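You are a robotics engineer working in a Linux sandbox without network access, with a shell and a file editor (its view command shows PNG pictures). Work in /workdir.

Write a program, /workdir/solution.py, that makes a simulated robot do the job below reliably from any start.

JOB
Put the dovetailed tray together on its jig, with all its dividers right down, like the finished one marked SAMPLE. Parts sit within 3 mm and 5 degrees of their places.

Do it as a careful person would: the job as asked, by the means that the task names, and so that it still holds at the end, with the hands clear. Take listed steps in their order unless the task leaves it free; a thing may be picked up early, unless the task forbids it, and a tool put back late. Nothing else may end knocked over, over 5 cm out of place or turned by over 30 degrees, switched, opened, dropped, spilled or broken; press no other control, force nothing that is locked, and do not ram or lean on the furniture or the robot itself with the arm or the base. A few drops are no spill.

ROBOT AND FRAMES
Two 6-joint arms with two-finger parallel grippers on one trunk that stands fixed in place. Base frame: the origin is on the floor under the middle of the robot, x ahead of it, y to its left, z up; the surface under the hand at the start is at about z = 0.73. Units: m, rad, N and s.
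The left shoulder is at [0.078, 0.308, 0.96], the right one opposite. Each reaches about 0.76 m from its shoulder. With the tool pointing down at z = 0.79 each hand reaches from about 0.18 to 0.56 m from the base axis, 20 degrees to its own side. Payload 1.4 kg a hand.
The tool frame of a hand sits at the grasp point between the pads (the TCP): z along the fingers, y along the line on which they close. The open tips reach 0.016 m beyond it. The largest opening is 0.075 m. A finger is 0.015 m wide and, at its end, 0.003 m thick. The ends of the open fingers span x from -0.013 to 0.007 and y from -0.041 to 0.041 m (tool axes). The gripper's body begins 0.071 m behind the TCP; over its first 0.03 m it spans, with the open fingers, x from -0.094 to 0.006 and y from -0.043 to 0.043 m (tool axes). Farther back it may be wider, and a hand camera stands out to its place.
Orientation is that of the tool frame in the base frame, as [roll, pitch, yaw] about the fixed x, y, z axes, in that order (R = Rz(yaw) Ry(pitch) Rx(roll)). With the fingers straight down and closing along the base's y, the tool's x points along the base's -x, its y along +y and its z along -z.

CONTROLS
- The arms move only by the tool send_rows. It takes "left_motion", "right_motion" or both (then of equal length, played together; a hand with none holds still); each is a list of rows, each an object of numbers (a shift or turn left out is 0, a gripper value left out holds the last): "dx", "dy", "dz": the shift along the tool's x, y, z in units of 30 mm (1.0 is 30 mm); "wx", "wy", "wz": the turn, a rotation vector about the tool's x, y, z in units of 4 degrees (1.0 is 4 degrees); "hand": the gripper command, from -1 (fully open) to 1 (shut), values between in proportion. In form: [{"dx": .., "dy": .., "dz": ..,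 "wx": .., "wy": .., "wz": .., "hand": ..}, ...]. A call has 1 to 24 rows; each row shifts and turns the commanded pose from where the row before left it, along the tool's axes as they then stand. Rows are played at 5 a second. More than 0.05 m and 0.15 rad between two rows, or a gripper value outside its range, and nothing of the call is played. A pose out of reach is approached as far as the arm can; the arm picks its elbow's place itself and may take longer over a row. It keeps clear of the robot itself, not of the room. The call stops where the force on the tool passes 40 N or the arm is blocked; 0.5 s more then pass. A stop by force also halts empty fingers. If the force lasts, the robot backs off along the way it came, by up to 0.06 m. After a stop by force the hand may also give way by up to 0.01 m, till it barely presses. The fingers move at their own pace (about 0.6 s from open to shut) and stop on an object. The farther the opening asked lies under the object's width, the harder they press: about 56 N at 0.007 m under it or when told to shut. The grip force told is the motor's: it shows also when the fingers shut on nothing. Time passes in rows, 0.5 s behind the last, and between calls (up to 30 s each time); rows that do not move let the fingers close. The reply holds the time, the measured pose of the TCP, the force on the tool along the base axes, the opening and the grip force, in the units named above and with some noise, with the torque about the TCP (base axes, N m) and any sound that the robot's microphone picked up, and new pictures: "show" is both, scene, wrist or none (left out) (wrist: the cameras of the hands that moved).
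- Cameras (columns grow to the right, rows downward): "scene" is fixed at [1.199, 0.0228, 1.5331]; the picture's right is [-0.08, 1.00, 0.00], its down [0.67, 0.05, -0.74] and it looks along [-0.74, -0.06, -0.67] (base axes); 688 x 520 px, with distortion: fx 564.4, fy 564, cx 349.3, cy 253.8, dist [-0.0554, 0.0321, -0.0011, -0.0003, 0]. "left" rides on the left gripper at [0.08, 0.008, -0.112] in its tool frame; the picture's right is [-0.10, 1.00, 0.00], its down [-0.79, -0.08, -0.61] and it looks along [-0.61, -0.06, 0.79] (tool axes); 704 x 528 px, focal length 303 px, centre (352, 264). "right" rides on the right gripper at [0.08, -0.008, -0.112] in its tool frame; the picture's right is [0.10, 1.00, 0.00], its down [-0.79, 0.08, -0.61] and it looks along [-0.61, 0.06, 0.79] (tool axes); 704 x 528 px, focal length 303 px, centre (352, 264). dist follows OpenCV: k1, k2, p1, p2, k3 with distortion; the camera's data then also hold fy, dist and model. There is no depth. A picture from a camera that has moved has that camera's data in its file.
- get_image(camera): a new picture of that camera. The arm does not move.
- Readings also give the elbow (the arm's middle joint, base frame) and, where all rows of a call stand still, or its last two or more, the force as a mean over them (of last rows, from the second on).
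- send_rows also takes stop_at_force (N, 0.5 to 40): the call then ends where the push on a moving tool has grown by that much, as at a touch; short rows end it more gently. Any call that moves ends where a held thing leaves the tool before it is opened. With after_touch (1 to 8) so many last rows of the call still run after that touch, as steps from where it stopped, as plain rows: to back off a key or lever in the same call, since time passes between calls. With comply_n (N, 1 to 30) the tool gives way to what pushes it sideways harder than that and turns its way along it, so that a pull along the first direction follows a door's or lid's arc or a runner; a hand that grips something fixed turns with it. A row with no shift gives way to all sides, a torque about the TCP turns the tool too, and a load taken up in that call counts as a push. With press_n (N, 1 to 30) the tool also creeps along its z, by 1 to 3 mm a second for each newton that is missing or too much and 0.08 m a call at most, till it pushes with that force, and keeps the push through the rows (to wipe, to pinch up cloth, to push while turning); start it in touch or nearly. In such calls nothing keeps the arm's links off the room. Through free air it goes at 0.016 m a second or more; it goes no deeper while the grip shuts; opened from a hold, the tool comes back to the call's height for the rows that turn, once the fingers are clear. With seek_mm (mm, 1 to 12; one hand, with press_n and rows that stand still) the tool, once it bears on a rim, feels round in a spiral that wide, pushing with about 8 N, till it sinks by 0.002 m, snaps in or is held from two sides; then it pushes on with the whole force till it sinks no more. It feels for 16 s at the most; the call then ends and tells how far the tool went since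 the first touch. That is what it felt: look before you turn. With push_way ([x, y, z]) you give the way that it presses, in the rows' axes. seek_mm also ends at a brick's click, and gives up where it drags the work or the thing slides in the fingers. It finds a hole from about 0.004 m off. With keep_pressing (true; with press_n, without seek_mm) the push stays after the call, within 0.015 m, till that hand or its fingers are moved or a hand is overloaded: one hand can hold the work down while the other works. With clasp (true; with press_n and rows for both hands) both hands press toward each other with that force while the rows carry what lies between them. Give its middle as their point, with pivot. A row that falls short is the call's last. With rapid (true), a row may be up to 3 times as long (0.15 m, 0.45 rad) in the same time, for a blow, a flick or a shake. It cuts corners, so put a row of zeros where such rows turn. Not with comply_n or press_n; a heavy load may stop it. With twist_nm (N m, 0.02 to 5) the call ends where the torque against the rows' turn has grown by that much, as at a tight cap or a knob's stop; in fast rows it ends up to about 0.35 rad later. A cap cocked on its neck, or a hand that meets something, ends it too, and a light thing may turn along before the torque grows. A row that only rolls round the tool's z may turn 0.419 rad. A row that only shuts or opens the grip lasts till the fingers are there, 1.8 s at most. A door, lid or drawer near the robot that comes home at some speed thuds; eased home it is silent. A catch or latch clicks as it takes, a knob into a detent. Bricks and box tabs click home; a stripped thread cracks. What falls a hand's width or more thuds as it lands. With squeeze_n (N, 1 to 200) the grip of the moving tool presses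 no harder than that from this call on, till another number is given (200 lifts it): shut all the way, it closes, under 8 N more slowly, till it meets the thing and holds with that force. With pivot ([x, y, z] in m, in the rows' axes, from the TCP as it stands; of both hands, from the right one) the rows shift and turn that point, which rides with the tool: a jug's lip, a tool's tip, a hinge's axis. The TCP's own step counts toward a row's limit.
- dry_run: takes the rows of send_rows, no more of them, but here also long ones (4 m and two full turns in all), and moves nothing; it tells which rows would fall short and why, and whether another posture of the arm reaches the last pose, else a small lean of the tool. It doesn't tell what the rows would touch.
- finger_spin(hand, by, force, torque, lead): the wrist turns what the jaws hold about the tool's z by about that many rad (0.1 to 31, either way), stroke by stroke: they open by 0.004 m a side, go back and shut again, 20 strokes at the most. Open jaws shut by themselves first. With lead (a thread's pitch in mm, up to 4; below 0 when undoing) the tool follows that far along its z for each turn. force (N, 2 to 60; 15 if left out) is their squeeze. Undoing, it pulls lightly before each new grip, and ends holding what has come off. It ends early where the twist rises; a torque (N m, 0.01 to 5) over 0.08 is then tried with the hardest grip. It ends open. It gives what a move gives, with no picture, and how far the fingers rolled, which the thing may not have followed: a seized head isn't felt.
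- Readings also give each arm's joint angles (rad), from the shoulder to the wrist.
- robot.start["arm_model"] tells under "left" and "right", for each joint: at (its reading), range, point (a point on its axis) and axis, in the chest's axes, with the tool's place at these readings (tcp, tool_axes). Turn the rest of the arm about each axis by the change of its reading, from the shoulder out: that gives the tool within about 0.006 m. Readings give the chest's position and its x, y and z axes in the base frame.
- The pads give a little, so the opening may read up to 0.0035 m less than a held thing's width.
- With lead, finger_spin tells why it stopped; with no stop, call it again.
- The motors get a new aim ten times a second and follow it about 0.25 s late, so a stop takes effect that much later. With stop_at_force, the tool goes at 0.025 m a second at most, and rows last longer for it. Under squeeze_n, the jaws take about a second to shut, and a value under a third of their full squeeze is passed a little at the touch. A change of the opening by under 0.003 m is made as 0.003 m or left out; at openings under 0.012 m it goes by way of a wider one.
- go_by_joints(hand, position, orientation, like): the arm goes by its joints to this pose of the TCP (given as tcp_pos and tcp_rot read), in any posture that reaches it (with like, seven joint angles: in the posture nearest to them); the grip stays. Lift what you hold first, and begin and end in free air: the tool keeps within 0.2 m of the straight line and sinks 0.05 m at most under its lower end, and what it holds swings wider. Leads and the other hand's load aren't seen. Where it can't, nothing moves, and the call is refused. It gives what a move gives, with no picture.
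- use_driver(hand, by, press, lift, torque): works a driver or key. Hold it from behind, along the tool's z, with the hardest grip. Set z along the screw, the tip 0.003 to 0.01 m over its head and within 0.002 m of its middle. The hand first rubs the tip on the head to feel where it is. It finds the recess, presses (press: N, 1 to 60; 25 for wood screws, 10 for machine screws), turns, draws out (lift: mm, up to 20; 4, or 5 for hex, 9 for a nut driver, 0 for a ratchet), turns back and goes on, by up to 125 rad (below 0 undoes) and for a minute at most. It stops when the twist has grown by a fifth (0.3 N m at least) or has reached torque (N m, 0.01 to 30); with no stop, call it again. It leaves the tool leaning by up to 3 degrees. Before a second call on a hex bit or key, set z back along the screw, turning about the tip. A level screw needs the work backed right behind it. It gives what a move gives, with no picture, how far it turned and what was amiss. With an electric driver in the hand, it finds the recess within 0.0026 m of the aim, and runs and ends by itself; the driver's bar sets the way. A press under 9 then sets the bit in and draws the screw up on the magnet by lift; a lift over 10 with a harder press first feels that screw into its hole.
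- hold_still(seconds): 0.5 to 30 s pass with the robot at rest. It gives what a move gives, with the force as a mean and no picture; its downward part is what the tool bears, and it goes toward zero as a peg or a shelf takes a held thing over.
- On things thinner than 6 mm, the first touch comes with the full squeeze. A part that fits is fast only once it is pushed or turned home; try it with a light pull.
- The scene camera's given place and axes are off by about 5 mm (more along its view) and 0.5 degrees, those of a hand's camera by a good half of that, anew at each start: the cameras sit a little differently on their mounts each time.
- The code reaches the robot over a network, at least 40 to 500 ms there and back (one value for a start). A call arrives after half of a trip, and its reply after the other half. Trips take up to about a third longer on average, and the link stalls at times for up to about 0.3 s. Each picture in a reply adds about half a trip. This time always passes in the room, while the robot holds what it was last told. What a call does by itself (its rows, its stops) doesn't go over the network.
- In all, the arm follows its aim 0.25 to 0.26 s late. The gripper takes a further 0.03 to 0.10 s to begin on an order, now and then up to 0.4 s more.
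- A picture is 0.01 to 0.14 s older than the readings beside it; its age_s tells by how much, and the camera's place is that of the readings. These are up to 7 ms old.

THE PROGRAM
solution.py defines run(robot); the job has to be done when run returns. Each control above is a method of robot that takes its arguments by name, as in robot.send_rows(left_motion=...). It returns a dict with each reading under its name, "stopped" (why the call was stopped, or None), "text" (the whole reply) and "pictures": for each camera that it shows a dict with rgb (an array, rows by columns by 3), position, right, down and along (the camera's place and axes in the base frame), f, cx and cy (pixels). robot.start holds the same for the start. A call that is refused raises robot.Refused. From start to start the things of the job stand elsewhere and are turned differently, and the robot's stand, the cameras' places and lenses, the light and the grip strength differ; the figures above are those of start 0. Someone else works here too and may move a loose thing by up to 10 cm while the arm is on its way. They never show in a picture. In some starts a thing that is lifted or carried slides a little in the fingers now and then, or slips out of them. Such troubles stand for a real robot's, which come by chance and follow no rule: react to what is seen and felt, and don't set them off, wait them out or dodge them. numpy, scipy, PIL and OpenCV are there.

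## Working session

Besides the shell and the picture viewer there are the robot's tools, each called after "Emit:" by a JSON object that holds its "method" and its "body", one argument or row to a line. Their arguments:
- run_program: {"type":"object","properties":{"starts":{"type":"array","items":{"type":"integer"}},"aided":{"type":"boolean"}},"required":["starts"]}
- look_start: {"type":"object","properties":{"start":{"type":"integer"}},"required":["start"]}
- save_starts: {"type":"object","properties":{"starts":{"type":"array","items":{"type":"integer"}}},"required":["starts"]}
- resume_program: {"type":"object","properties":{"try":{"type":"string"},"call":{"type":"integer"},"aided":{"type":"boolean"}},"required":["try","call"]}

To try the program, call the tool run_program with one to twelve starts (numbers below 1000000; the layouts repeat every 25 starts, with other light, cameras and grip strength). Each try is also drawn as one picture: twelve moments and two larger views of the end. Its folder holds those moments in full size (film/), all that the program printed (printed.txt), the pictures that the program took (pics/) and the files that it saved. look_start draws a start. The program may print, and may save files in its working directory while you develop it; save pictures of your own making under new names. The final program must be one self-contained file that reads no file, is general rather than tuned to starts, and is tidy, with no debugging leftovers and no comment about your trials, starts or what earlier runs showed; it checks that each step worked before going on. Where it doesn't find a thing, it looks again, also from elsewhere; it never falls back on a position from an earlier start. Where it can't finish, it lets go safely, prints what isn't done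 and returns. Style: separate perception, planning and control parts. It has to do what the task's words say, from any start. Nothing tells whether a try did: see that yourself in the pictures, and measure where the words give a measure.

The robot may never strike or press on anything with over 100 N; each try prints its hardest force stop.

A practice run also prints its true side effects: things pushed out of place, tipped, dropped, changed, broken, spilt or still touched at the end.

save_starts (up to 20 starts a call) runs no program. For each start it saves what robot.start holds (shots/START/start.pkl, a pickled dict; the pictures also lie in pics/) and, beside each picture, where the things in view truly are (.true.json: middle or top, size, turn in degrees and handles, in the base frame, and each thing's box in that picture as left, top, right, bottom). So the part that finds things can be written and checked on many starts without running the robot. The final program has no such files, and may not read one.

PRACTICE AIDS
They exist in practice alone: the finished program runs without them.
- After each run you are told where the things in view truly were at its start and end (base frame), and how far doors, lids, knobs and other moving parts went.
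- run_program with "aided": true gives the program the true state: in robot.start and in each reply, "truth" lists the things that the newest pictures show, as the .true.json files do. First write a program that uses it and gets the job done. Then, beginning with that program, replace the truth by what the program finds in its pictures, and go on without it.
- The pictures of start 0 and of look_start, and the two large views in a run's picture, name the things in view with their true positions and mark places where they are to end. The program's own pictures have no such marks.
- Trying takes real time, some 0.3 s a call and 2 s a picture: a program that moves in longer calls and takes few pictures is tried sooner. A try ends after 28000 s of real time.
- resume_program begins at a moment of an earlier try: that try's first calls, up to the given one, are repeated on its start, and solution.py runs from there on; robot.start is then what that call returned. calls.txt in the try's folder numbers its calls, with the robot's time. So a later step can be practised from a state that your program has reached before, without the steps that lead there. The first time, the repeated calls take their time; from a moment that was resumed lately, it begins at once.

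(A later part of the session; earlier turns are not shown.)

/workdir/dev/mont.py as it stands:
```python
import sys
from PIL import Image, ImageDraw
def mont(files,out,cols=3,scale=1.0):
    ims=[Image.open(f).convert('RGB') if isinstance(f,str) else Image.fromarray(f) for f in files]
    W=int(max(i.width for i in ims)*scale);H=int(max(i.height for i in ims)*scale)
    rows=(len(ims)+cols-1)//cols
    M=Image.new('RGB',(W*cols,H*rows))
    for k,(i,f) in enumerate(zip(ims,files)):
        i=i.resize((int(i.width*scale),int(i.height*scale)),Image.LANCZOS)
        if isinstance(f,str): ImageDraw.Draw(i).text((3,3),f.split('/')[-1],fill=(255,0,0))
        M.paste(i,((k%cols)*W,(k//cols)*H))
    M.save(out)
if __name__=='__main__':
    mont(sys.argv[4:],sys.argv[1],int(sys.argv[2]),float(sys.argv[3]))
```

```bash
cd /workdir && cat src/i_landing.py src/j_job.py
```

```text
from h_pilot import *


class Landing:
    """Lowers a held part onto a stop, or by `sink` into it, dragging it over the rim where it misses."""

    HOVER = 6 * MM
    ENDS = np.array([-1, 1])

    def __init__(self, pilot, stop, sink, hosts=(), slack=0.0):
        self.pilot, self.arm, self.part = pilot, pilot.arm, pilot.hand.held
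        self.stop, self.sink, self.reach = stop, sink, self.part.kind.reach
        self.hosts, self.slack = hosts, slack  # the parts that form the mouth, and the room along it
        self.bias = 0.0  # how far along itself the part is aimed off the middle

    def tool_at(self, height):
        return shift(z=height) @ arrival(self.stop()._replace(short=0.0)) @ inverse(self.part.local)

    def misfit(self, tool):
        """How far the foot is off: along itself, across at either end, in height at either end, and in lean."""
        stop, foot = self.stop(), shift(z=self.part.shape.low[2])
        x, y, z, lean, pitch, yaw = offset(stop.pose @ foot, tool @ self.part.local @ foot @ spin(x=-stop.lean))
        x -= np.clip(x, -self.slack, self.slack)
        return x, y + yaw * self.reach * self.ENDS, z - self.sink - pitch * self.reach * self.ENDS, lean

    def _foot(self, where):
        """The point of the foot at a place between its ends (-1 to 1), in the tool's frame."""
        return apply(self.part.local, (where * self.reach, 0, 0))

    def _force(self, along, across, down, where):
        return self.stop().pose[:3, :3] @ (along, across, -down), self._foot(where)

    def _motion(self, where):
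        """How a point of the foot moves with each joint, in the stop's axes."""
        point = apply(self.arm.tool, self._foot(where))
        return self.stop().pose[:3, :3].T @ self.arm.kinematics.jacobian(self.arm.q, point)[:3]

    def _down(self, distance):
        """Lowers the part by the shoulder alone, which moves it more steadily than all joints together do."""
        return -np.eye(6)[SHOULDER] * distance / self._motion(0)[2, SHOULDER]

    def _error_in_air(self, tool):
        along, across, heights, lean = self.misfit(tool)
        drift = self._motion(0) @ self._down(heights.mean())
        return np.r_[(along + drift[0] - self.bias) / 1.2, (across + drift[1]) / 0.8, (heights[0] - heights[1]) / 4,
                     (heights.mean() - self.HOVER) / 5, lean / DEG * MM / 2] / MM / (1 if self.sink else 2.5)

    def _error_on_rim(self, tool):
        along, across, heights, lean = self.misfit(tool)
        return np.r_[(along - self.bias) / 0.5, across / 0.3, (heights[0] - heights[1]) / 6, lean / DEG * MM / 2] / MM

    def _look(self, twice=False):
        evidence = self.pilot.look(twice)
        along, across, heights, lean = self.misfit(self.arm.tool)
        if twice and heights.min() > 3 * MM and any(self.pilot.misses(host, evidence) for host in self.hosts):
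            raise Failed("a part has left its seat")
        dev.say(f"  land: lat {dev.vec([along, *across], [1000] * 3)} h {dev.vec(heights, [1000] * 2)} roll {lean / DEG:.1f} b {self.bias * 1000:.1f}")  #DEV
        return along, across, heights

    def _drag(self, along, across, bearing, stuck):
        """Draws the foot over the rim toward the mouth, the harder the longer it has stuck."""
        change = self.arm.correction(self._error_on_rim, (SWING, PITCH, ROLL, TWIST))
        rise = (self._motion(bearing) @ change)[2]
        wedged = stuck % 2 and rise < -0.4 * MM
        force = 0.04 if wedged else 0.04 + 0.15 * stuck
        forward = np.clip((self.bias - along) / MM, -1, 1) * force
        push = [self._force(forward, np.clip(-2 * miss / MM, -1, 1) * force, 0, end)
                for miss, end in zip(across, self.ENDS)]
        dev.say(f"    drag {stuck} bearing {bearing} wedged {bool(wedged)}")  #DEV
        self.arm.step(change + self._down(rise if wedged else 4 * MM), False, push, rows=4)

    def _work_in(self, bearing, tries):
        """Presses where the foot bears, and rocks it from side to side."""
        rock, press = 0.3 + 0.25 * tries, 1.8 + 0.4 * tries
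        dev.say(f"    work in {bearing} {tries}")  #DEV
        self.arm.bear([[self._force(0, rock * sway, press * min(1.0, (row + 1) / 3), bearing)]
                       for row, sway in enumerate((0, 0.5, 1, 0.5, -0.5, -1, -0.5, 0, 0))])

    def _touch_down(self, twice):
        """Steers the part over the mouth and lowers it; returns how it has come to rest."""
        steers = drops = 0
        while True:
            along, across, heights = self._look(twice and not steers + drops)
            if heights.min() < (0.8 + 0.4 * drops) * MM or steers + drops > 10:
                return along, across, heights
            if np.abs(self._error_in_air(self.arm.tool)[:4]).max() > 1 + 0.25 * steers:
                steers += 1
                self.pilot.steer(self._error_in_air)
            else:
                drop = self._down(heights.max() + (4 + 4 * drops) * MM)
                drops += 1
                self.arm.follow([self.arm.q + drop * share for share in (0.25, 0.5, 0.75, 1)], free=False)

    def _enter(self, along, across, heights):
        """Gets both ends into the mouth; False if the part has gone astray or doesn't go in."""
        enough = min(3 * MM, 0.6 * (self.sink - self.stop().short))
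        before, stuck, tries, pressed = np.full(3, math.inf), 0, 0, False
        for _ in range(14):
            if abs(along) > 5 * MM or np.abs(across).max() > (3 if heights.min() < -3.5 * MM else 5) * MM:
                return False
            if heights.max() < -enough:
                return True
            if tries > 3:
                return False
            stuck = stuck + 1 if np.abs(np.r_[along, across] - before).max() < 0.4 * MM else max(0, stuck - 1)
            before, sunk = np.r_[along, across], heights < -1.8 * MM
            on_rim = (heights > -2.2 * MM) & (heights < 0.8 * MM)
            bearing = self.ENDS[on_rim].mean() if on_rim.any() else 0.0
            in_line = ((np.abs(across) < 0.8 * MM) | sunk).all()
            if in_line and sunk.sum() == 1 and on_rim[~sunk].all() and np.ptp(heights) > 1.2 * MM:
                lower = self.ENDS[sunk][0]  # the end on the rim lies too far out
                self.bias = lower * np.clip(lower * along + 0.8 * MM, 0, 1.4 * MM)
            elif in_line and pressed and not sunk.any():
                self.bias = 0.6 * MM * (-1) ** tries
            ready = sunk.all() or in_line and not pressed and (abs(along - self.bias) < 0.9 * MM or stuck > 1)
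            if ready:
                self._work_in(bearing, tries)
                tries += 1
            else:
                self._drag(along, across, bearing, stuck)
            pressed = ready
            along, across, heights = self._look()
        return False

    def _push_home(self):
        """Sinks the part as far as its stop asks, in strokes too short to wedge it; False if it isn't in its seat.

        One that binds on the way is left there, as pulling it up would take its hosts along.
        """
        short, setbacks = self.stop().short, 0
        along, across, heights, _ = self.misfit(self.arm.tool)
        while setbacks < 4:
            left, centred = heights.max() + self.sink, abs(along) < 2 * MM
            if left < (short + 3 * MM if short else 1.5 * MM):
                return True
            goal = max(short - 1 * MM, left - (6 * MM - heights.max() if centred else 2 * MM))
            force = 1 + 1.3 * setbacks if goal < 0 else 0.0
            self.pilot.slide(self.tool_at(goal), 5 * MM, False, [self._force(0, 0, force, 0)])
            along, across, heights = self._look(twice=setbacks > 0)
            if abs(along) > 6 * MM or np.abs(across).max() > 3 * MM:
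                return False
            stalled = left - heights.max() - self.sink < 0.4 * (left - goal)
            setbacks += stalled or not centred
            if stalled and centred and goal > 0 and abs(along) < 2 * MM:
                self._work_in(self.ENDS[heights.argmax()] / 2, setbacks)
                along, across, heights = self._look()
        return heights.max() < -4.5 * MM

    def run(self):
        self.pilot.travel(self.pilot.raised(self.tool_at(self.sink)))
        self.pilot.look(twice=True)
        for attempt in range(8):
            if attempt:
                lift = self.HOVER - self.misfit(self.arm.tool)[2].min()
                self.pilot.slide(shift(z=lift) @ self.arm.tool, 5 * MM, False)
                self.bias /= 2
            self.pilot.slide(self.tool_at(self.sink + self.HOVER + 2 * MM))
            along, across, heights = self._touch_down(twice=attempt > 0)
            landed = heights.min() < 2.5 * MM
            if landed and (not self.sink or self._enter(along, across, heights) and self._push_home()):
                return
            dev.say("  !! landing again")  #DEV
        raise Failed("it doesn't go in")
from i_landing import *


# ============================================================================
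# The job
# ============================================================================

ATTEMPTS = 8
SEATED = spread((2, 2.5, 2), (3.5, 1, 1))  # how far off a part may seem and still count as seated


class Assembler:
    """Fills the seats in their order, checks each step, and takes stock after any that fails."""

    def __init__(self, robot):
        self.world = World(robot.start)
        self.pilots = {name: Pilot(robot, self.world, name) for name in HANDS}
        for pilot, partner in itertools.permutations(self.pilots.values()):
            pilot.partner = partner
        self.planner = Planner(self.world, {name: pilot.arm.calibration for name, pilot in self.pilots.items()})
        self.troubles = (Failed, Interrupted, robot.Refused, np.linalg.LinAlgError)
        self.prepared = False

    def find_jig(self):
        """Looks for the jig with the scene camera, and failing that from each hand."""
        self.pilots["left"].update()
        if any(self.world.oversee(self.pilots["left"].overview()) for _ in range(3)):
            return
        for pilot, y in itertools.product(self.pilots.values(), (0.1, 0.2)):
            pilot.travel(self.planner.lookout(pilot.name, self.world.jig.world[:3, 3] + (0, pilot.side * y, 0)))
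            pilot.update()
            if self.world.find_jig(pilot.arm.picture(), pilot.hand.camera, spread(8, 3)):
                return
        raise Failed("the jig isn't to be seen")

    def prepare(self):
        """Finds the jig, and learns how each hand and its camera truly stand."""
        for pilot in self.pilots.values():
            pilot.arm.jump(pilot.home)
            pilot.parked = True
        self.find_jig()
        for pilot in self.pilots.values():
            for y in (0.3, 0.22, 0.38):
                pilot.travel(shift(0.27, y * pilot.side, 0.84) @ spin(y=math.pi + 10 * DEG), 0.04)
                pilot.update()
                if self.world.learn_mount(pilot.name, pilot.arm.picture()):
                    break
            dev.say("mount", pilot.name, dev.vec(offset(pilot.hand.nominal, pilot.hand.tool.local)))  #DEV
            for y, yaw, tilt in ((0.2, -10, 20), (0.1, 50, 10)):
                point = apply(self.world.jig.world, (0, pilot.side * y, 0))
                pilot.travel(self.planner.lookout(pilot.name, point, pilot.side * yaw * DEG, tilt * DEG))
                pilot.look()
        self.prepared = True

    def misplacement(self, pilot, part, place, play=IN_SEAT):
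        """Looks how far a part's upper half is off a place that it should stand at; None if it isn't seen there."""
        part.expect(self.world.bottom, play, inverse(self.world.bottom.world) @ place)
        rest, upper = part.rest, shift(z=0.7 * part.kind.height)
        span = STRAYED if play is STANDING else TIPPED if part.kind is SIDE else STUCK
        if not any(pilot.sees(part, span) for _ in range(2)):
            return None
        dev.say(f"  check {dev.vec(offset(rest @ upper, part.local @ upper))}")  #DEV
        return offset(rest @ upper, part.local @ upper)

    def stand_up(self, pilot, part, stop):
        """Tips a side that was put in at a lean upright, with the finger that it leans on."""
        way, begin = math.copysign(1, stop.lean), pilot.arm.tool
        finger = -math.copysign(1, way * begin[:3, 1] @ stop.pose[:3, 1])
        tip = np.array([0, finger * pilot.arm.opening / 2, 12 * MM])
        goal = apply(inverse(stop.pose) @ begin, tip)

        def error_of(tool):
            miss = np.r_[apply(inverse(stop.pose) @ tool, tip) - goal, offset(begin, tool)[3:]]
            return miss / spread((4, 1.2, 4), (8, 4, 2))

        for beyond in (0.5, 3, 6):
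            goal[1] = way * (beyond * MM - part.kind.thickness / 2)
            pilot.steer(error_of, 3)
            error = self.misplacement(pilot, part, stop.pose)
            if error is None or error[3] * way < SEATED[3]:
                return

    def confirm(self, pilot, part, seat):
        """Makes sure that a part is right down in a seat, pressing on it if it stands high."""
        if part.kind.reversible and self.world.in_seat_frame(part, seat)[0, 0] < 0:
            part.local = part.local @ spin(z=math.pi)
        for presses in range(5):
            place = self.world.bottom.world @ seat.spot
            error = self.misplacement(pilot, part, place)
            if dev.once("press " + seat.name): error = np.eye(6)[2] * 0.01  #DEV
            if error is not None and (np.abs(error) < SEATED).all():
                part.expect(self.world.bottom, IN_SEAT, seat.spot)
                part.seat = seat
                return
            if error is None or abs(error[3]) > SEATED[3] or presses == 4:
                raise Failed(f"the {seat.name} isn't seated")
            dev.say("  !! press")  #DEV
            hand, tool = self.planner.pressure_point(part)
            pilot = self.pilots[hand]
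            pilot.press(part, tool, place)

    def set_down(self, pilot, local, depth=0.0):
        """Stands the held part at a place on the jig, or in a slot of some depth there."""
        part = pilot.hand.held
        Landing(pilot, lambda: Stop(self.world.jig.world @ local, 0.0, 0.0, 0.0), depth, slack=depth).run()
        pilot.release()
        pilot.rise()
        place = upright(part.world, (self.world.jig.world @ local)[2, 3])
        if self.misplacement(pilot, part, place, STANDING) is None:
            raise Failed(f"the {part.kind.name} doesn't stand where it was put")

    def insert(self, pilot, seat, stop):
        """Puts the held part into a seat."""
        part = pilot.hand.held
        flip = spin(z=0 if (inverse(stop.pose) @ self.world.seat_pose(seat))[0, 0] > 0 else math.pi)
        hosts = [self.world.seated(name) for name in seat.hosts]
        landing = Landing(pilot, lambda: stop._replace(pose=self.world.seat_pose(seat) @ flip), seat.kind.sink, hosts)
        landing.run()
        pilot.release()
        if abs(stop.lean) > SEATED[3]:
            error = self.misplacement(pilot, part, landing.stop().pose)
            if error is not None and error[3] * math.copysign(1, stop.lean) > SEATED[3]:
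                self.stand_up(pilot, part, landing.stop())
        pilot.rise()
        self.confirm(pilot, part, seat)

    def fill(self, seat):
        """Brings a part to a seat; one that has already left its rack comes first."""
        parts = [part for part in self.world.parts if part.kind is seat.kind and not part.seat]
        route = self.planner.route(seat, [part for part in parts if part.parent is not self.world.jig] or parts)
        if not route:
            raise Failed(f"no hand can bring the {seat.name}")
        part, legs = route
        for leg in legs:
            dev.say(f"== {seat.name if leg is legs[-1] else 'set down'} {leg.hand} cost {leg.cost:.1f} grasp {dev.vec(offset(np.eye(4), leg.grasp.tool))} lean {leg.stop.lean / DEG:.0f} short {leg.stop.short}")  #DEV
            pilot = self.pilots[leg.hand]
            self.planner.mishaps[leg.hand] += 1
            pilot.pick(part, leg.grasp)
            if dev.once("fail " + seat.name): raise Failed("injected")  #DEV
            if leg is legs[-1]:
                self.insert(pilot, seat, leg.stop)
            else:
                self.set_down(pilot, inverse(self.world.jig.world) @ leg.stop.pose)
            self.planner.mishaps[leg.hand] -= 1
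        self.planner.mishaps = dict.fromkeys(HANDS, 0)

    def overlook(self, point, other_hand=False):
        """Sends the nearer hand, or the other one, to look down on a point."""
        pilot = self.pilots["left" if (point[1] > 0) != other_hand else "right"]
        pilot.travel(self.planner.lookout(pilot.name, point), 0.04)
        return pilot

    def relocate(self, part):
        """Finds a part that isn't where it is expected, looking from both sides if need be."""
        last = part.world
        for other_hand in (False, True):
            pilot = self.overlook(last[:3, 3], other_hand)
            for span in (STRAYED, MOVED):
                part.put(last)
                part.expect(part.parent, part.play)
                if pilot.sees(part, span):
                    return
        raise Failed(f"a {part.kind.name} is lost or has fallen over")

    def survey(self):
        """Looks over the tray and the racks, and finds every part that has left its place."""
        points = apply(self.world.jig.world, [(0, y, 0) for y in (-0.26, 0, 0.26)])
        loose = [part for part in self.world.parts if not self.world.pinned(part)]
        nearest = [np.linalg.norm(points - part.world[:3, 3], axis=1).argmin() for part in loose]
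        for i in sorted(set(nearest)):
            evidence = self.overlook(points[i]).look()
            for part in itertools.compress(loose, np.equal(nearest, i)) if evidence else ():
                dev.say(f"    survey {part.kind.name} {evidence.support(part):.2f}/{evidence.amount(part):.0f}")  #DEV
                if evidence.support(part) < POOR and (evidence.amount(part) > 20 or part.play is UNSURE):
                    part.seat = None
                    self.relocate(part)
        for seat, part in itertools.product(self.world.vacant(), loose):
            if not part.seat and self.world.stands_in(part, seat):
                with contextlib.suppress(Failed):
                    self.confirm(self.overlook(part.world[:3, 3]), part, seat)

    def free_hands(self):
        """Takes both hands home, and stands a part that one still holds in a free place."""
        for pilot in self.pilots.values():
            pilot.withdraw()
        self.find_jig()
        for pilot in self.pilots.values():
            for refuge in self.planner.refuges(pilot.name, pilot.hand.held)[:3] if pilot.hand.held else ():
                if pilot.hand.held:
                    dev.say("== put back", pilot.name, "cost", dev.vec(offset(np.eye(4), refuge[0])))  #DEV
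                    with contextlib.suppress(Failed):
                        self.set_down(pilot, *refuge)
                    pilot.rise(free=False)
            if pilot.hand.held:
                raise Failed("there is no place for the part in the hand")

    def work(self):
        for attempt in range(ATTEMPTS):
            try:
                if not self.prepared:
                    self.prepare()
                elif attempt:
                    self.free_hands()
                    self.survey()
                for seat in self.world.vacant():
                    dev.save(self, globals(), SEATS.index(seat))  #DEV
                    self.fill(seat)
                self.survey()
                if not self.world.vacant():
                    return
            except self.troubles as trouble:
                print(f"Trouble: {trouble}")
                dev.say("  !! trouble", trouble)  #DEV

    def leave(self):
        """Ends with both hands empty and clear of the jig."""
        if any(hand.held for hand in self.world.hands.values()):
            with contextlib.suppress(*self.troubles):
                self.free_hands()
        for pilot in self.pilots.values():
            with contextlib.suppress(*self.troubles):
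                pilot.withdraw()
                if pilot.hand.held:
                    pilot.lay_down()
                    pilot.withdraw()


def run(robot):
    robot = dev.start(robot)  #DEV
    job = Assembler(robot)
    job.prepared = dev.restore(job, globals())  #DEV
    job.work = dev.guard(job.work)  #DEV
    job.work()
    job.leave()
    missing = [seat.name for seat in job.world.vacant()]
    print("Not done: " + ", ".join(missing) if missing else "The tray is assembled.")
    dev.end()  #DEV
```

```bash
cd /workdir && cat dev/devlog.py build.py dev/o.sh dev/l.sh dev/s.sh; ls runs | tail -30
```

```text
import pickle,os,time,traceback,numpy as np
ON=False;N=0;LOG=[];robot=None;T0=time.time();TRUTH=[];JIG=None;CK=None;SNAP=None
def start(r):
    """On a resumed try, puts the original start back and returns the checkpoint."""
    global ON,robot,CK,NOW,JIG
    ON=True;robot=r;os.makedirs('dbg',exist_ok=True);CK=None
    if r.start['clock']>1:
        path=open('/workdir/dev/resume.txt').read().strip()
        NOW=r.start;CK=pickle.load(open(path,'rb'));r.start=pickle.load(open(os.path.dirname(path)+'/start.pkl','rb'))
    pickle.dump(r.start,open('start.pkl','wb'));take_mode()
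    th=things(r.start.get('truth'))
    s=[t['centre'] for t in th if t['name']=='tray side']
    if s: JIG=np.array([s[0][0]-.03,max(c[1] for c in s)-.34,.75])
    return Tamper(r)
def things(t):
    if not t: return []
    if isinstance(t,dict): t=t['things'] if 'things' in t else [x for v in t.values() for x in things(v)]
    return t
def truth(reply):
    global TRUTH
    if N==0: say('keys',list(reply))
    try:
        t=things(reply.get('truth'))
        if t: TRUTH=t
    except Exception: say(traceback.format_exc())
def state(w):
    fr=[w.jig,w.bottom,w.scene_camera]+w.parts+[f for h in w.hands.values() for f in (h.camera,h.tool,*h.fingers)]
    return dict(local=[f.local for f in fr],parts=[(fr.index(p.parent),p.rest,p.play,p.seat and p.seat.name) for p in w.parts],
                hands={n:(h.sightings,w.parts.index(h.held) if h.held else None) for n,h in w.hands.items()})
def load(w,S,g):
    w.overseen=True
    fr=[w.jig,w.bottom,w.scene_camera]+w.parts+[f for h in w.hands.values() for f in (h.camera,h.tool,*h.fingers)]
    for f,l in zip(fr,S['local']): f.local=l
    for p,(par,rest,play,seat) in zip(w.parts,S['parts']):
        p.parent=fr[par];p.rest=rest;p.play=next((g[k] for k in ('IN_RACK','IN_SEAT','IN_HAND','STANDING','UNSURE') if np.array_equal(g[k],play)),play)
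        p.seat=next((s for s in g['SEATS'] if s.name==seat),None)
    for n,h in w.hands.items():
        h.sightings,i=S['hands'][n];h.held=None if i is None else w.parts[i]
def pack(p):
    import cv2
    return p and {**{k:v for k,v in p.items() if k!='rgb'},'rgb':cv2.imencode('.jpg',np.asarray(p['rgb']),[1,96,cv2.IMWRITE_JPEG_SAMPLING_FACTOR,cv2.IMWRITE_JPEG_SAMPLING_FACTOR_444])[1]}
def unpack(p):
    import cv2
    return p and {**p,'rgb':cv2.imdecode(p['rgb'],1)}
def snapshot(w,name,picture,overview,doubted):
    global SNAP
    if ON: SNAP=dict(state=state(w),name=name,picture=pack(picture),overview=pack(overview),doubted=w.parts.index(doubted) if doubted else None,truth=TRUTH,jig=JIG)
def save(job,g,tag):
    S=dict(state=state(job.world),pilots={n:(p.parked,p.arm.aim,p.arm.q,p.arm.opening,p.arm.friction.__dict__,{k:v for k,v in p.arm.calibration.__dict__.items() if k!='kinematics'}) for n,p in job.pilots.items()})
    pickle.dump(S,open(f'ck_{tag}.pkl','wb'));say(f'CHECKPOINT {tag} t={max(p.arm.reply["clock"] for p in job.pilots.values()):.1f} real={time.time()-T0:.0f}')
def restore(job,g):
    if not CK: return False
    load(job.world,CK['state'],g)
    for n,p in job.pilots.items():
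        a=p.arm;p.parked,a.aim,a.q,a.opening,f,c=CK['pilots'][n];a.friction.__dict__.update(f);a.calibration.__dict__.update(c)
    p.update();return True
def say(*a):
    if ON=='print': print(*a)
    elif ON:
        with open('dev.txt','a') as f: print(*a,file=f)
def vec(v,k=(1000,1000,1000,57.3,57.3,57.3)): return '['+' '.join(f'{x*y:.1f}' for x,y in zip(v,k))+']'
def mr(v): return '['+' '.join(f'{x*1000:.0f}' for x in v)+']'
def log(*a):
    if ON: LOG.append(a)
def error(w,part,TRUTH,JIG):
    """estimate minus truth, in the part's axes: centre (mm), yaw (deg); then estimated and true tilt"""
    if JIG is None or not part: return None
    P=np.linalg.inv(w.jig.world)@part.world;c=(P@np.r_[(part.shape.low+part.shape.high)/2,1])[:3]
    ts=[t for t in TRUTH if t['name'].endswith(part.kind.name)]
    if not ts: return None
    t=min(ts,key=lambda t:np.linalg.norm(np.array(t['centre'])-JIG-c))
    d=P[:3,:3].T@(c-(np.array(t['centre'])-JIG));yaw=(np.degrees(np.arctan2(P[1,0],P[0,0]))-t['yaw']+45)%90-45
    return np.r_[d*1000,yaw,np.degrees(np.arccos(min(1,P[2,2]))),t.get('tilt',0)]
def looked(p,ev,part,surprise,g):
    w=p.world;s=f"  pic {N} t={p.arm.reply['clock']:.0f} {ev.support(*w.resting()):.2f}/{ev.amount(*w.resting()):.0f} surprise {vec(surprise)}"
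    if part:
        s+=f" part {ev.support(part):.2f}/{ev.amount(part):.0f} {vec(g['offset'](part.rest,part.local))}"
        try:
            e=error(w,part,TRUTH,JIG)
            if e is not None: s+=' ERR '+vec(e,[1]*6)
        except Exception: say(traceback.format_exc())
    say(s);log("look",p.name,p.arm.q.copy(),p.hand.tool.world,N)
def seen(name,views,ev,tag):
    global N,LAST,SNAP
    if not ON: return
    N+=1;out=[];i=0
    for view,o in zip(views,ev.outlines):
        _,uv,_,_=view.locate(o.bodies,o.owner,o.points,o.tangents)
        out.append((pack({'rgb':view.rgb})['rgb'] if SNAP is None or len(out) else None,uv.astype('f4'),ev.found[i:i+len(uv)]));i+=len(uv)
    LAST=dict(SNAP or {},views=out);SNAP=None
    if ON is True: pickle.dump(LAST,open(f'dbg/{N:03d}.pkl','wb'))
    if tag: say(f'  pic {N} {name} {tag} {ev.support(*ev.outlines[0].bodies):.2f}')
def crash():
    say('!! CRASH',traceback.format_exc());print('crash',traceback.format_exc()[-300:])
def end():
    if ON: pickle.dump(LOG,open('log.pkl','wb'))

def guard(f):
    def g():
        try: f()
        except Exception: crash()
    return g
FAULTS=open('/workdir/dev/faults.txt').read().split('\n') if os.path.exists('/workdir/dev/faults.txt') else []
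def once(name):
    if name in FAULTS:
        FAULTS.remove(name);return True
MODE=0;DROP=None;GRIPS=0
def take_mode():
    """Each try of a call takes the next free mode; faults.txt lines are 'MODE fault'."""
    global MODE,FAULTS
    os.makedirs('/workdir/dev/modes',exist_ok=True)
    for MODE in range(99):
        try: os.mkdir(f'/workdir/dev/modes/{MODE}');break
        except FileExistsError: pass
    FAULTS=[l.split(' ',1)[1] for l in FAULTS if l.split(' ')[0] in (str(MODE),'*')]
    say('mode',MODE,os.getcwd(),FAULTS)
def gripped(part):
    """'drop N ROWS': lets the Nth gripped part go after so many rows"""
    global GRIPS,DROP
    GRIPS+=1
    for l in FAULTS:
        if l.startswith(f'drop {GRIPS} '): DROP=int(l.split()[2])
class Tamper:
    def __init__(s,r): s.__dict__['r']=r
    def __getattr__(s,k): return getattr(s.r,k)
    def __setattr__(s,k,v): setattr(s.r,k,v)
    def send_rows(s,**k):
        global DROP
        (key,rows),=k.items()
        if DROP is None or any('hand' in r for r in rows): DROP=None;return s.r.send_rows(**k)
        if DROP>=len(rows): DROP-=len(rows);return s.r.send_rows(**k)
        rows=[dict(r) for r in rows[:DROP+2]];w=WIDTH[key.split('_')[0]]()
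        rows[DROP]['hand']=1-2*(w+.005)/.075;DROP=None
        r=dict(s.r.send_rows(**{key:rows}));r['stopped']='dev drop';return r
WIDTH={}
import glob,re,sys
final='final' in sys.argv
out=[]
for f in sorted(glob.glob('/workdir/src/*.py')):
    t=open(f).read()
    t=re.sub(r'^from [a-z]_\w+ import \*\n\n\n','\n\n',t)
    if final: t=''.join(l for l in t.splitlines(True) if not l.rstrip().endswith('#DEV'))
    out.append(t)
open('/workdir/solution.py','w').write(''.join(out))
compile(''.join(out),'solution.py','exec');print(len(''.join(out).splitlines()),'lines')
#!/bin/bash
# o.sh RUN... : one line per leg
for r in "$@"; do echo "## $r $(grep CHECK /workdir/runs/$r/dev.txt | tail -1)"; grep -E "^==|land:|!!|check|STOP|lost|crept" /workdir/runs/$r/dev.txt | awk '/^==/{if(h)print h, n, c; h=$2" "$3" "$4" "$5" "$6; sub(/ cost.*/,"",h); n=0;c=""} /land:/{n++} /landing again/{c=c"A";next} /crept/{c=c"c";next} /moved/{c=c"M";next} /!!|STOP|lost/{c=c" |"$0} END{print h,n,c}' | sed 's/  */ /g; s/divider //; s/set down/down/' | cut -c1-200 | paste -sd';' ; done
#!/bin/bash
# l.sh RUN 'part pattern' : compact landing log of a leg
d=/workdir/runs/$1
awk -v pat="$2" '/^==/{f=($0 ~ pat)} f' $d/dev.txt | grep -E "^==|pic|land:|check|work in|drag|crept|STOP|lost|!!|gripped" | sed -E 's/  pic ([0-9]+) t=[0-9]+ ([0-9.]+)\/[0-9]+ surprise \[[^]]*\]/#\1 \2/; s/ part / /; s/  land: lat/  L/; s/roll/r/; s/0\.0/0/g' | awk '/^#/{if(p)print p; p=$0; next} /^  L/{print p $0; p=""; next} {if(p)print p; p=""; print}' | cut -c1-170
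#!/bin/bash
# s.sh RUN N : last N key lines
d=/workdir/runs/$1; [ -d $d ] || d=$(ls -d /workdir/runs/$1* | head -1)
grep -E "CHECK|==|land:|check|work in|STOP|lost|!!" $d/dev.txt | cut -c1-150 | sed 's/  land: lat//; s/roll/r/' | tail -${2:-30}
004_start3
005_start0
006_start0
006_start1
007_start3
008_start3
009_start3
010_start3
010_start5
011_start5
012_start0
012_start14
012_start2
012_start3
012_start6
012_start9
013_start14
013_start2
014_start25
014_start28
014_start30
014_start34
015_start104
015_start110
016_start121
016_start126
017_start202
017_start205
017_start208
017_start212
```

```bash
cd /workdir && cat dev/collect.py; echo ------; cat dev/d2.py; echo -----; cat dev/d3.py; cat dev/v.py
```

```text
def run(robot):
    import pickle, random
    robot = dev.start(robot)
    job = Assembler(robot); w = job.world
    try:
        job.prepare()
        keep = (0, 4, 2, 6)[dev.MODE % 4]; random.seed(dev.MODE)
        for seat in SEATS[:keep]:
            dev.save(job, globals(), SEATS.index(seat)); job.fill(seat)
        w.seat_pose = lambda seat: w.bottom.world @ seat.spot
        if dev.MODE == 0:
            L, R = job.pilots['left'], job.pilots['right']
            L.park(); R.park(); c = shift(w.jig.world[0, 3] - 0.1, 0, 0.93)
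            a = c @ shift(x=0.04) @ spin(x=-45 * DEG) @ spin(y=math.pi); b = c @ shift(-0.04, -0.008, 0.008) @ spin(x=45 * DEG) @ spin(y=math.pi)
            if a[1, 2] > 0: dev.say('wrong way')
            L.travel(a @ shift(z=-0.008), 0.05); L.look(); L.slide(a @ shift(z=-0.008)); L.look()
            R.swing(R.joints_for(b @ shift(z=-0.07)), 0.03); R.look()
            for back in (0.05, 0.03, 0.015, 0.0):
                R.slide(b @ shift(z=-back)); dev.say('close', back, dev.vec(offset(b @ shift(z=-back), R.arm.tool)), R.arm.reply['text'][:300]); R.look()
            R.overview()
            for x in (0.015, 0.03):
                R.slide(shift(x=x) @ b); dev.say('closer', x, dev.vec(offset(shift(x=x) @ b, R.arm.tool)), R.arm.reply['text'][:300]); R.look()
            R.overview()
            R.slide(b @ shift(z=-0.07)); R.park(); L.park()
        for seat in SEATS[keep:]:
            for p in job.pilots.values(): p.withdraw()
            before = L0 = job.pilots['left'].overview(); state0 = dev.state(w)
            parts = [p for p in w.parts if p.kind is seat.kind and not p.seat and p.world[2, 3] > 0.5]
            part, legs = job.planner.route(seat, parts); leg = legs[0]; pilot = job.pilots[leg.hand]
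            dev.FAULTS[:] = [f'drop {dev.GRIPS + 1} {random.randint(7, 32)}']
            dev.say('==', seat.name, dev.FAULTS)
            try:
                pilot.pick(part, leg.grasp)
                goal = arrival(leg.stop._replace(short=0.0)) @ inverse(part.local)
                pilot.travel(pilot.raised(shift(z=seat.kind.sink) @ goal))
                dev.DROP = 2
                pilot.slide(shift(z=seat.kind.sink + 0.015) @ goal)
            except job.troubles as t:
                dev.say('!! trouble', t)
            if not pilot.hand.held:
                part.local = shift(z=-1); part.expect(w.jig, IN_RACK)
                continue
            pilot.release(); last = part.world; part.put(shift(0.5, 0, -1)); part.expect(w.jig, IN_RACK)
            for p in job.pilots.values(): p.withdraw()
            after = job.pilots['left'].overview(); shots = []
            for other, yaw in ((False, 0), (True, 0)):
                try:
                    p = job.pilots['left' if (last[1, 3] > 0) != other else 'right']
                    p.travel(job.planner.lookout(p.name, last[:3, 3]), 0.04); p.look()
                    shots.append((p.name, dev.LAST['picture'], dev.state(w)))
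                except job.troubles as t: dev.say('!! trouble', t)
            pickle.dump(dict(before=dev.pack(before), after=dev.pack(after), state0=state0, part=w.parts.index(part), last=last, shots=shots, truth=dev.TRUTH, jig=dev.JIG), open(f'drop_{SEATS.index(seat)}.pkl', 'wb'))
        for p in job.pilots.values(): p.withdraw()
    except Exception: dev.crash()
    dev.end()
------
import sys,pickle,glob,cv2,numpy as np,time
sys.path.insert(0,'/workdir/dev');sys.path.insert(0,'/workdir')
import solution as S,devlog as dev
from solution import *
from mont import mont
dev.ON='print'
def load(f):
    D=pickle.load(open(f,'rb'));st=pickle.load(open(f.rsplit('/',1)[0]+'/start.pkl','rb'));w=S.World(st);views=[]
    for name,pic,state in D['shots']:
        dev.load(w,state,vars(S));views.append(w.keepsake(name,dev.unpack(pic)))
    views.append(View(dev.unpack(D['after']),w.scene_camera,3.0))
    part=w.parts[D['part']];part.put(D['last']);return D,w,part,views
def truth_err(w,D,part):
    centre=apply(part.world,(part.shape.low+part.shape.high)/2)
    ts=[t for t in D['truth'] if t['name'].endswith(part.kind.name)];c=apply(inverse(w.jig.world),centre)
    t=min(ts,key=lambda t:np.linalg.norm(np.array(t['centre'])-D['jig']-c));return np.linalg.norm(np.array(t['centre'])-D['jig']-c)*1000,t
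if __name__=='__main__':
  for f in sorted(glob.glob('/workdir/runs/017*/drop_*.pkl'))[int(sys.argv[1]):int(sys.argv[2])]:
    D,w,part,views=load(f);t=time.time();k=part.kind
    ok=w.seek(part,views);e,T=truth_err(w,D,part)
    print(f[-23:],k.name,ok,f'{time.time()-t:.0f}s err {e:.1f} tilt',T['tilt'],round(np.degrees(np.arccos(part.world[2,2]))))
    if e<4: pickle.dump(part.world,open(f.replace('drop_','found_'),'wb'))
-----
from d2 import *
import os
def gd(k,g):
    kind='edge' if abs(g.away[1])>.5 else 'top' if g.away[2]>.5 else 'foot' if g.away[2]<-.5 else 'end'
    return f"{kind} x={g.tool[0,3]*1000:.0f} tilt={np.degrees(np.arccos(min(1,-g.away@g.tool[:3,2]))):.0f} open={g.opening*1000:.0f} c={g.cost:.1f}"
for f in sorted(glob.glob('/workdir/runs/017*/drop_*.pkl'))[int(sys.argv[1])::int(sys.argv[2])]:
    if not os.path.exists(f.replace('drop_','found_')): continue
    D,w,part,views=load(f);part.put(pickle.load(open(f.replace('drop_','found_'),'rb')));k=part.kind
    st=pickle.load(open(f.rsplit('/',1)[0]+'/start.pkl','rb'));P=Planner(w,{h:Calibration(Kinematics(st,h)) for h in HANDS})
    t=time.time();leg=P.rescue(part);s=f"{f[-20:]} {k.name} tilt {np.degrees(np.arccos(part.world[2,2])):.0f} {time.time()-t:.0f}s "
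    if not leg: print(s,'NONE');continue
    s+=f"{leg.hand} {gd(k,leg.grasp)} cost {leg.cost:.1f}"
    while not P.refuges(leg.hand,part,leg.grasp.tool):
        leg=P.hand_over(leg.hand,part,leg.grasp) or P.hand_over(leg.hand,part,leg.grasp,True)
        s+=f" -> {leg.hand} {gd(k,leg.grasp)} ypr {Rotation.from_matrix(leg.stop.pose[:3,:3]).as_euler('ZYX',True).round()} {leg.cost:.1f}"
    print(s,flush=True)
"""v.py RUN cols scale n1 n2 ... -> pics/a.png ; n followed by s shows the scene view (cropped)"""
import sys,pickle,glob,cv2,numpy as np
from mont import mont
def render(D,k,s,label):
    j,uv,found=D['views'][k];im=cv2.imdecode(D['picture']['rgb'] if j is None else j,1)
    if k:
        c=np.clip(np.median(uv,axis=0) if len(uv) else [350,330],[118,88],[688-118,520-88]).astype(int)
        im=im[c[1]-88:c[1]+88,c[0]-117:c[0]+117];uv=uv-(c-[117,88]);s*=3
    im=cv2.resize((255*(im/255.)**.75).astype('uint8'),None,fx=s,fy=s,interpolation=cv2.INTER_CUBIC)
    for (u,v),c in zip(uv,found): cv2.circle(im,(int(((u+.5)*s-.5)*8),int(((v+.5)*s-.5)*8)),6 if s>1.3 else 3,(0,255,0) if c else (255,0,0),-1,cv2.LINE_AA,3)
    cv2.putText(im,label,(4,16),0,.5,(255,0,0),1,cv2.LINE_AA);return im
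if __name__=='__main__':
    run=glob.glob(f'/workdir/runs/{sys.argv[1]}')[0] if glob.glob(f'/workdir/runs/{sys.argv[1]}') else glob.glob(f'/workdir/runs/{sys.argv[1]}*')[0];s=float(sys.argv[3]);ims=[]
    for n in sys.argv[4:]:
        k=int(n.endswith('s'));n=int(n.rstrip('s'))
        f=f'{run}/dbg/{n:03d}.pkl' if n>0 else sorted(glob.glob(run+'/dbg/*.pkl'))[n]
        ims.append(render(pickle.load(open(f,'rb')),k,s,f[-7:-4]))
    mont(ims,'/workdir/pics/a.png',int(sys.argv[2]))
```

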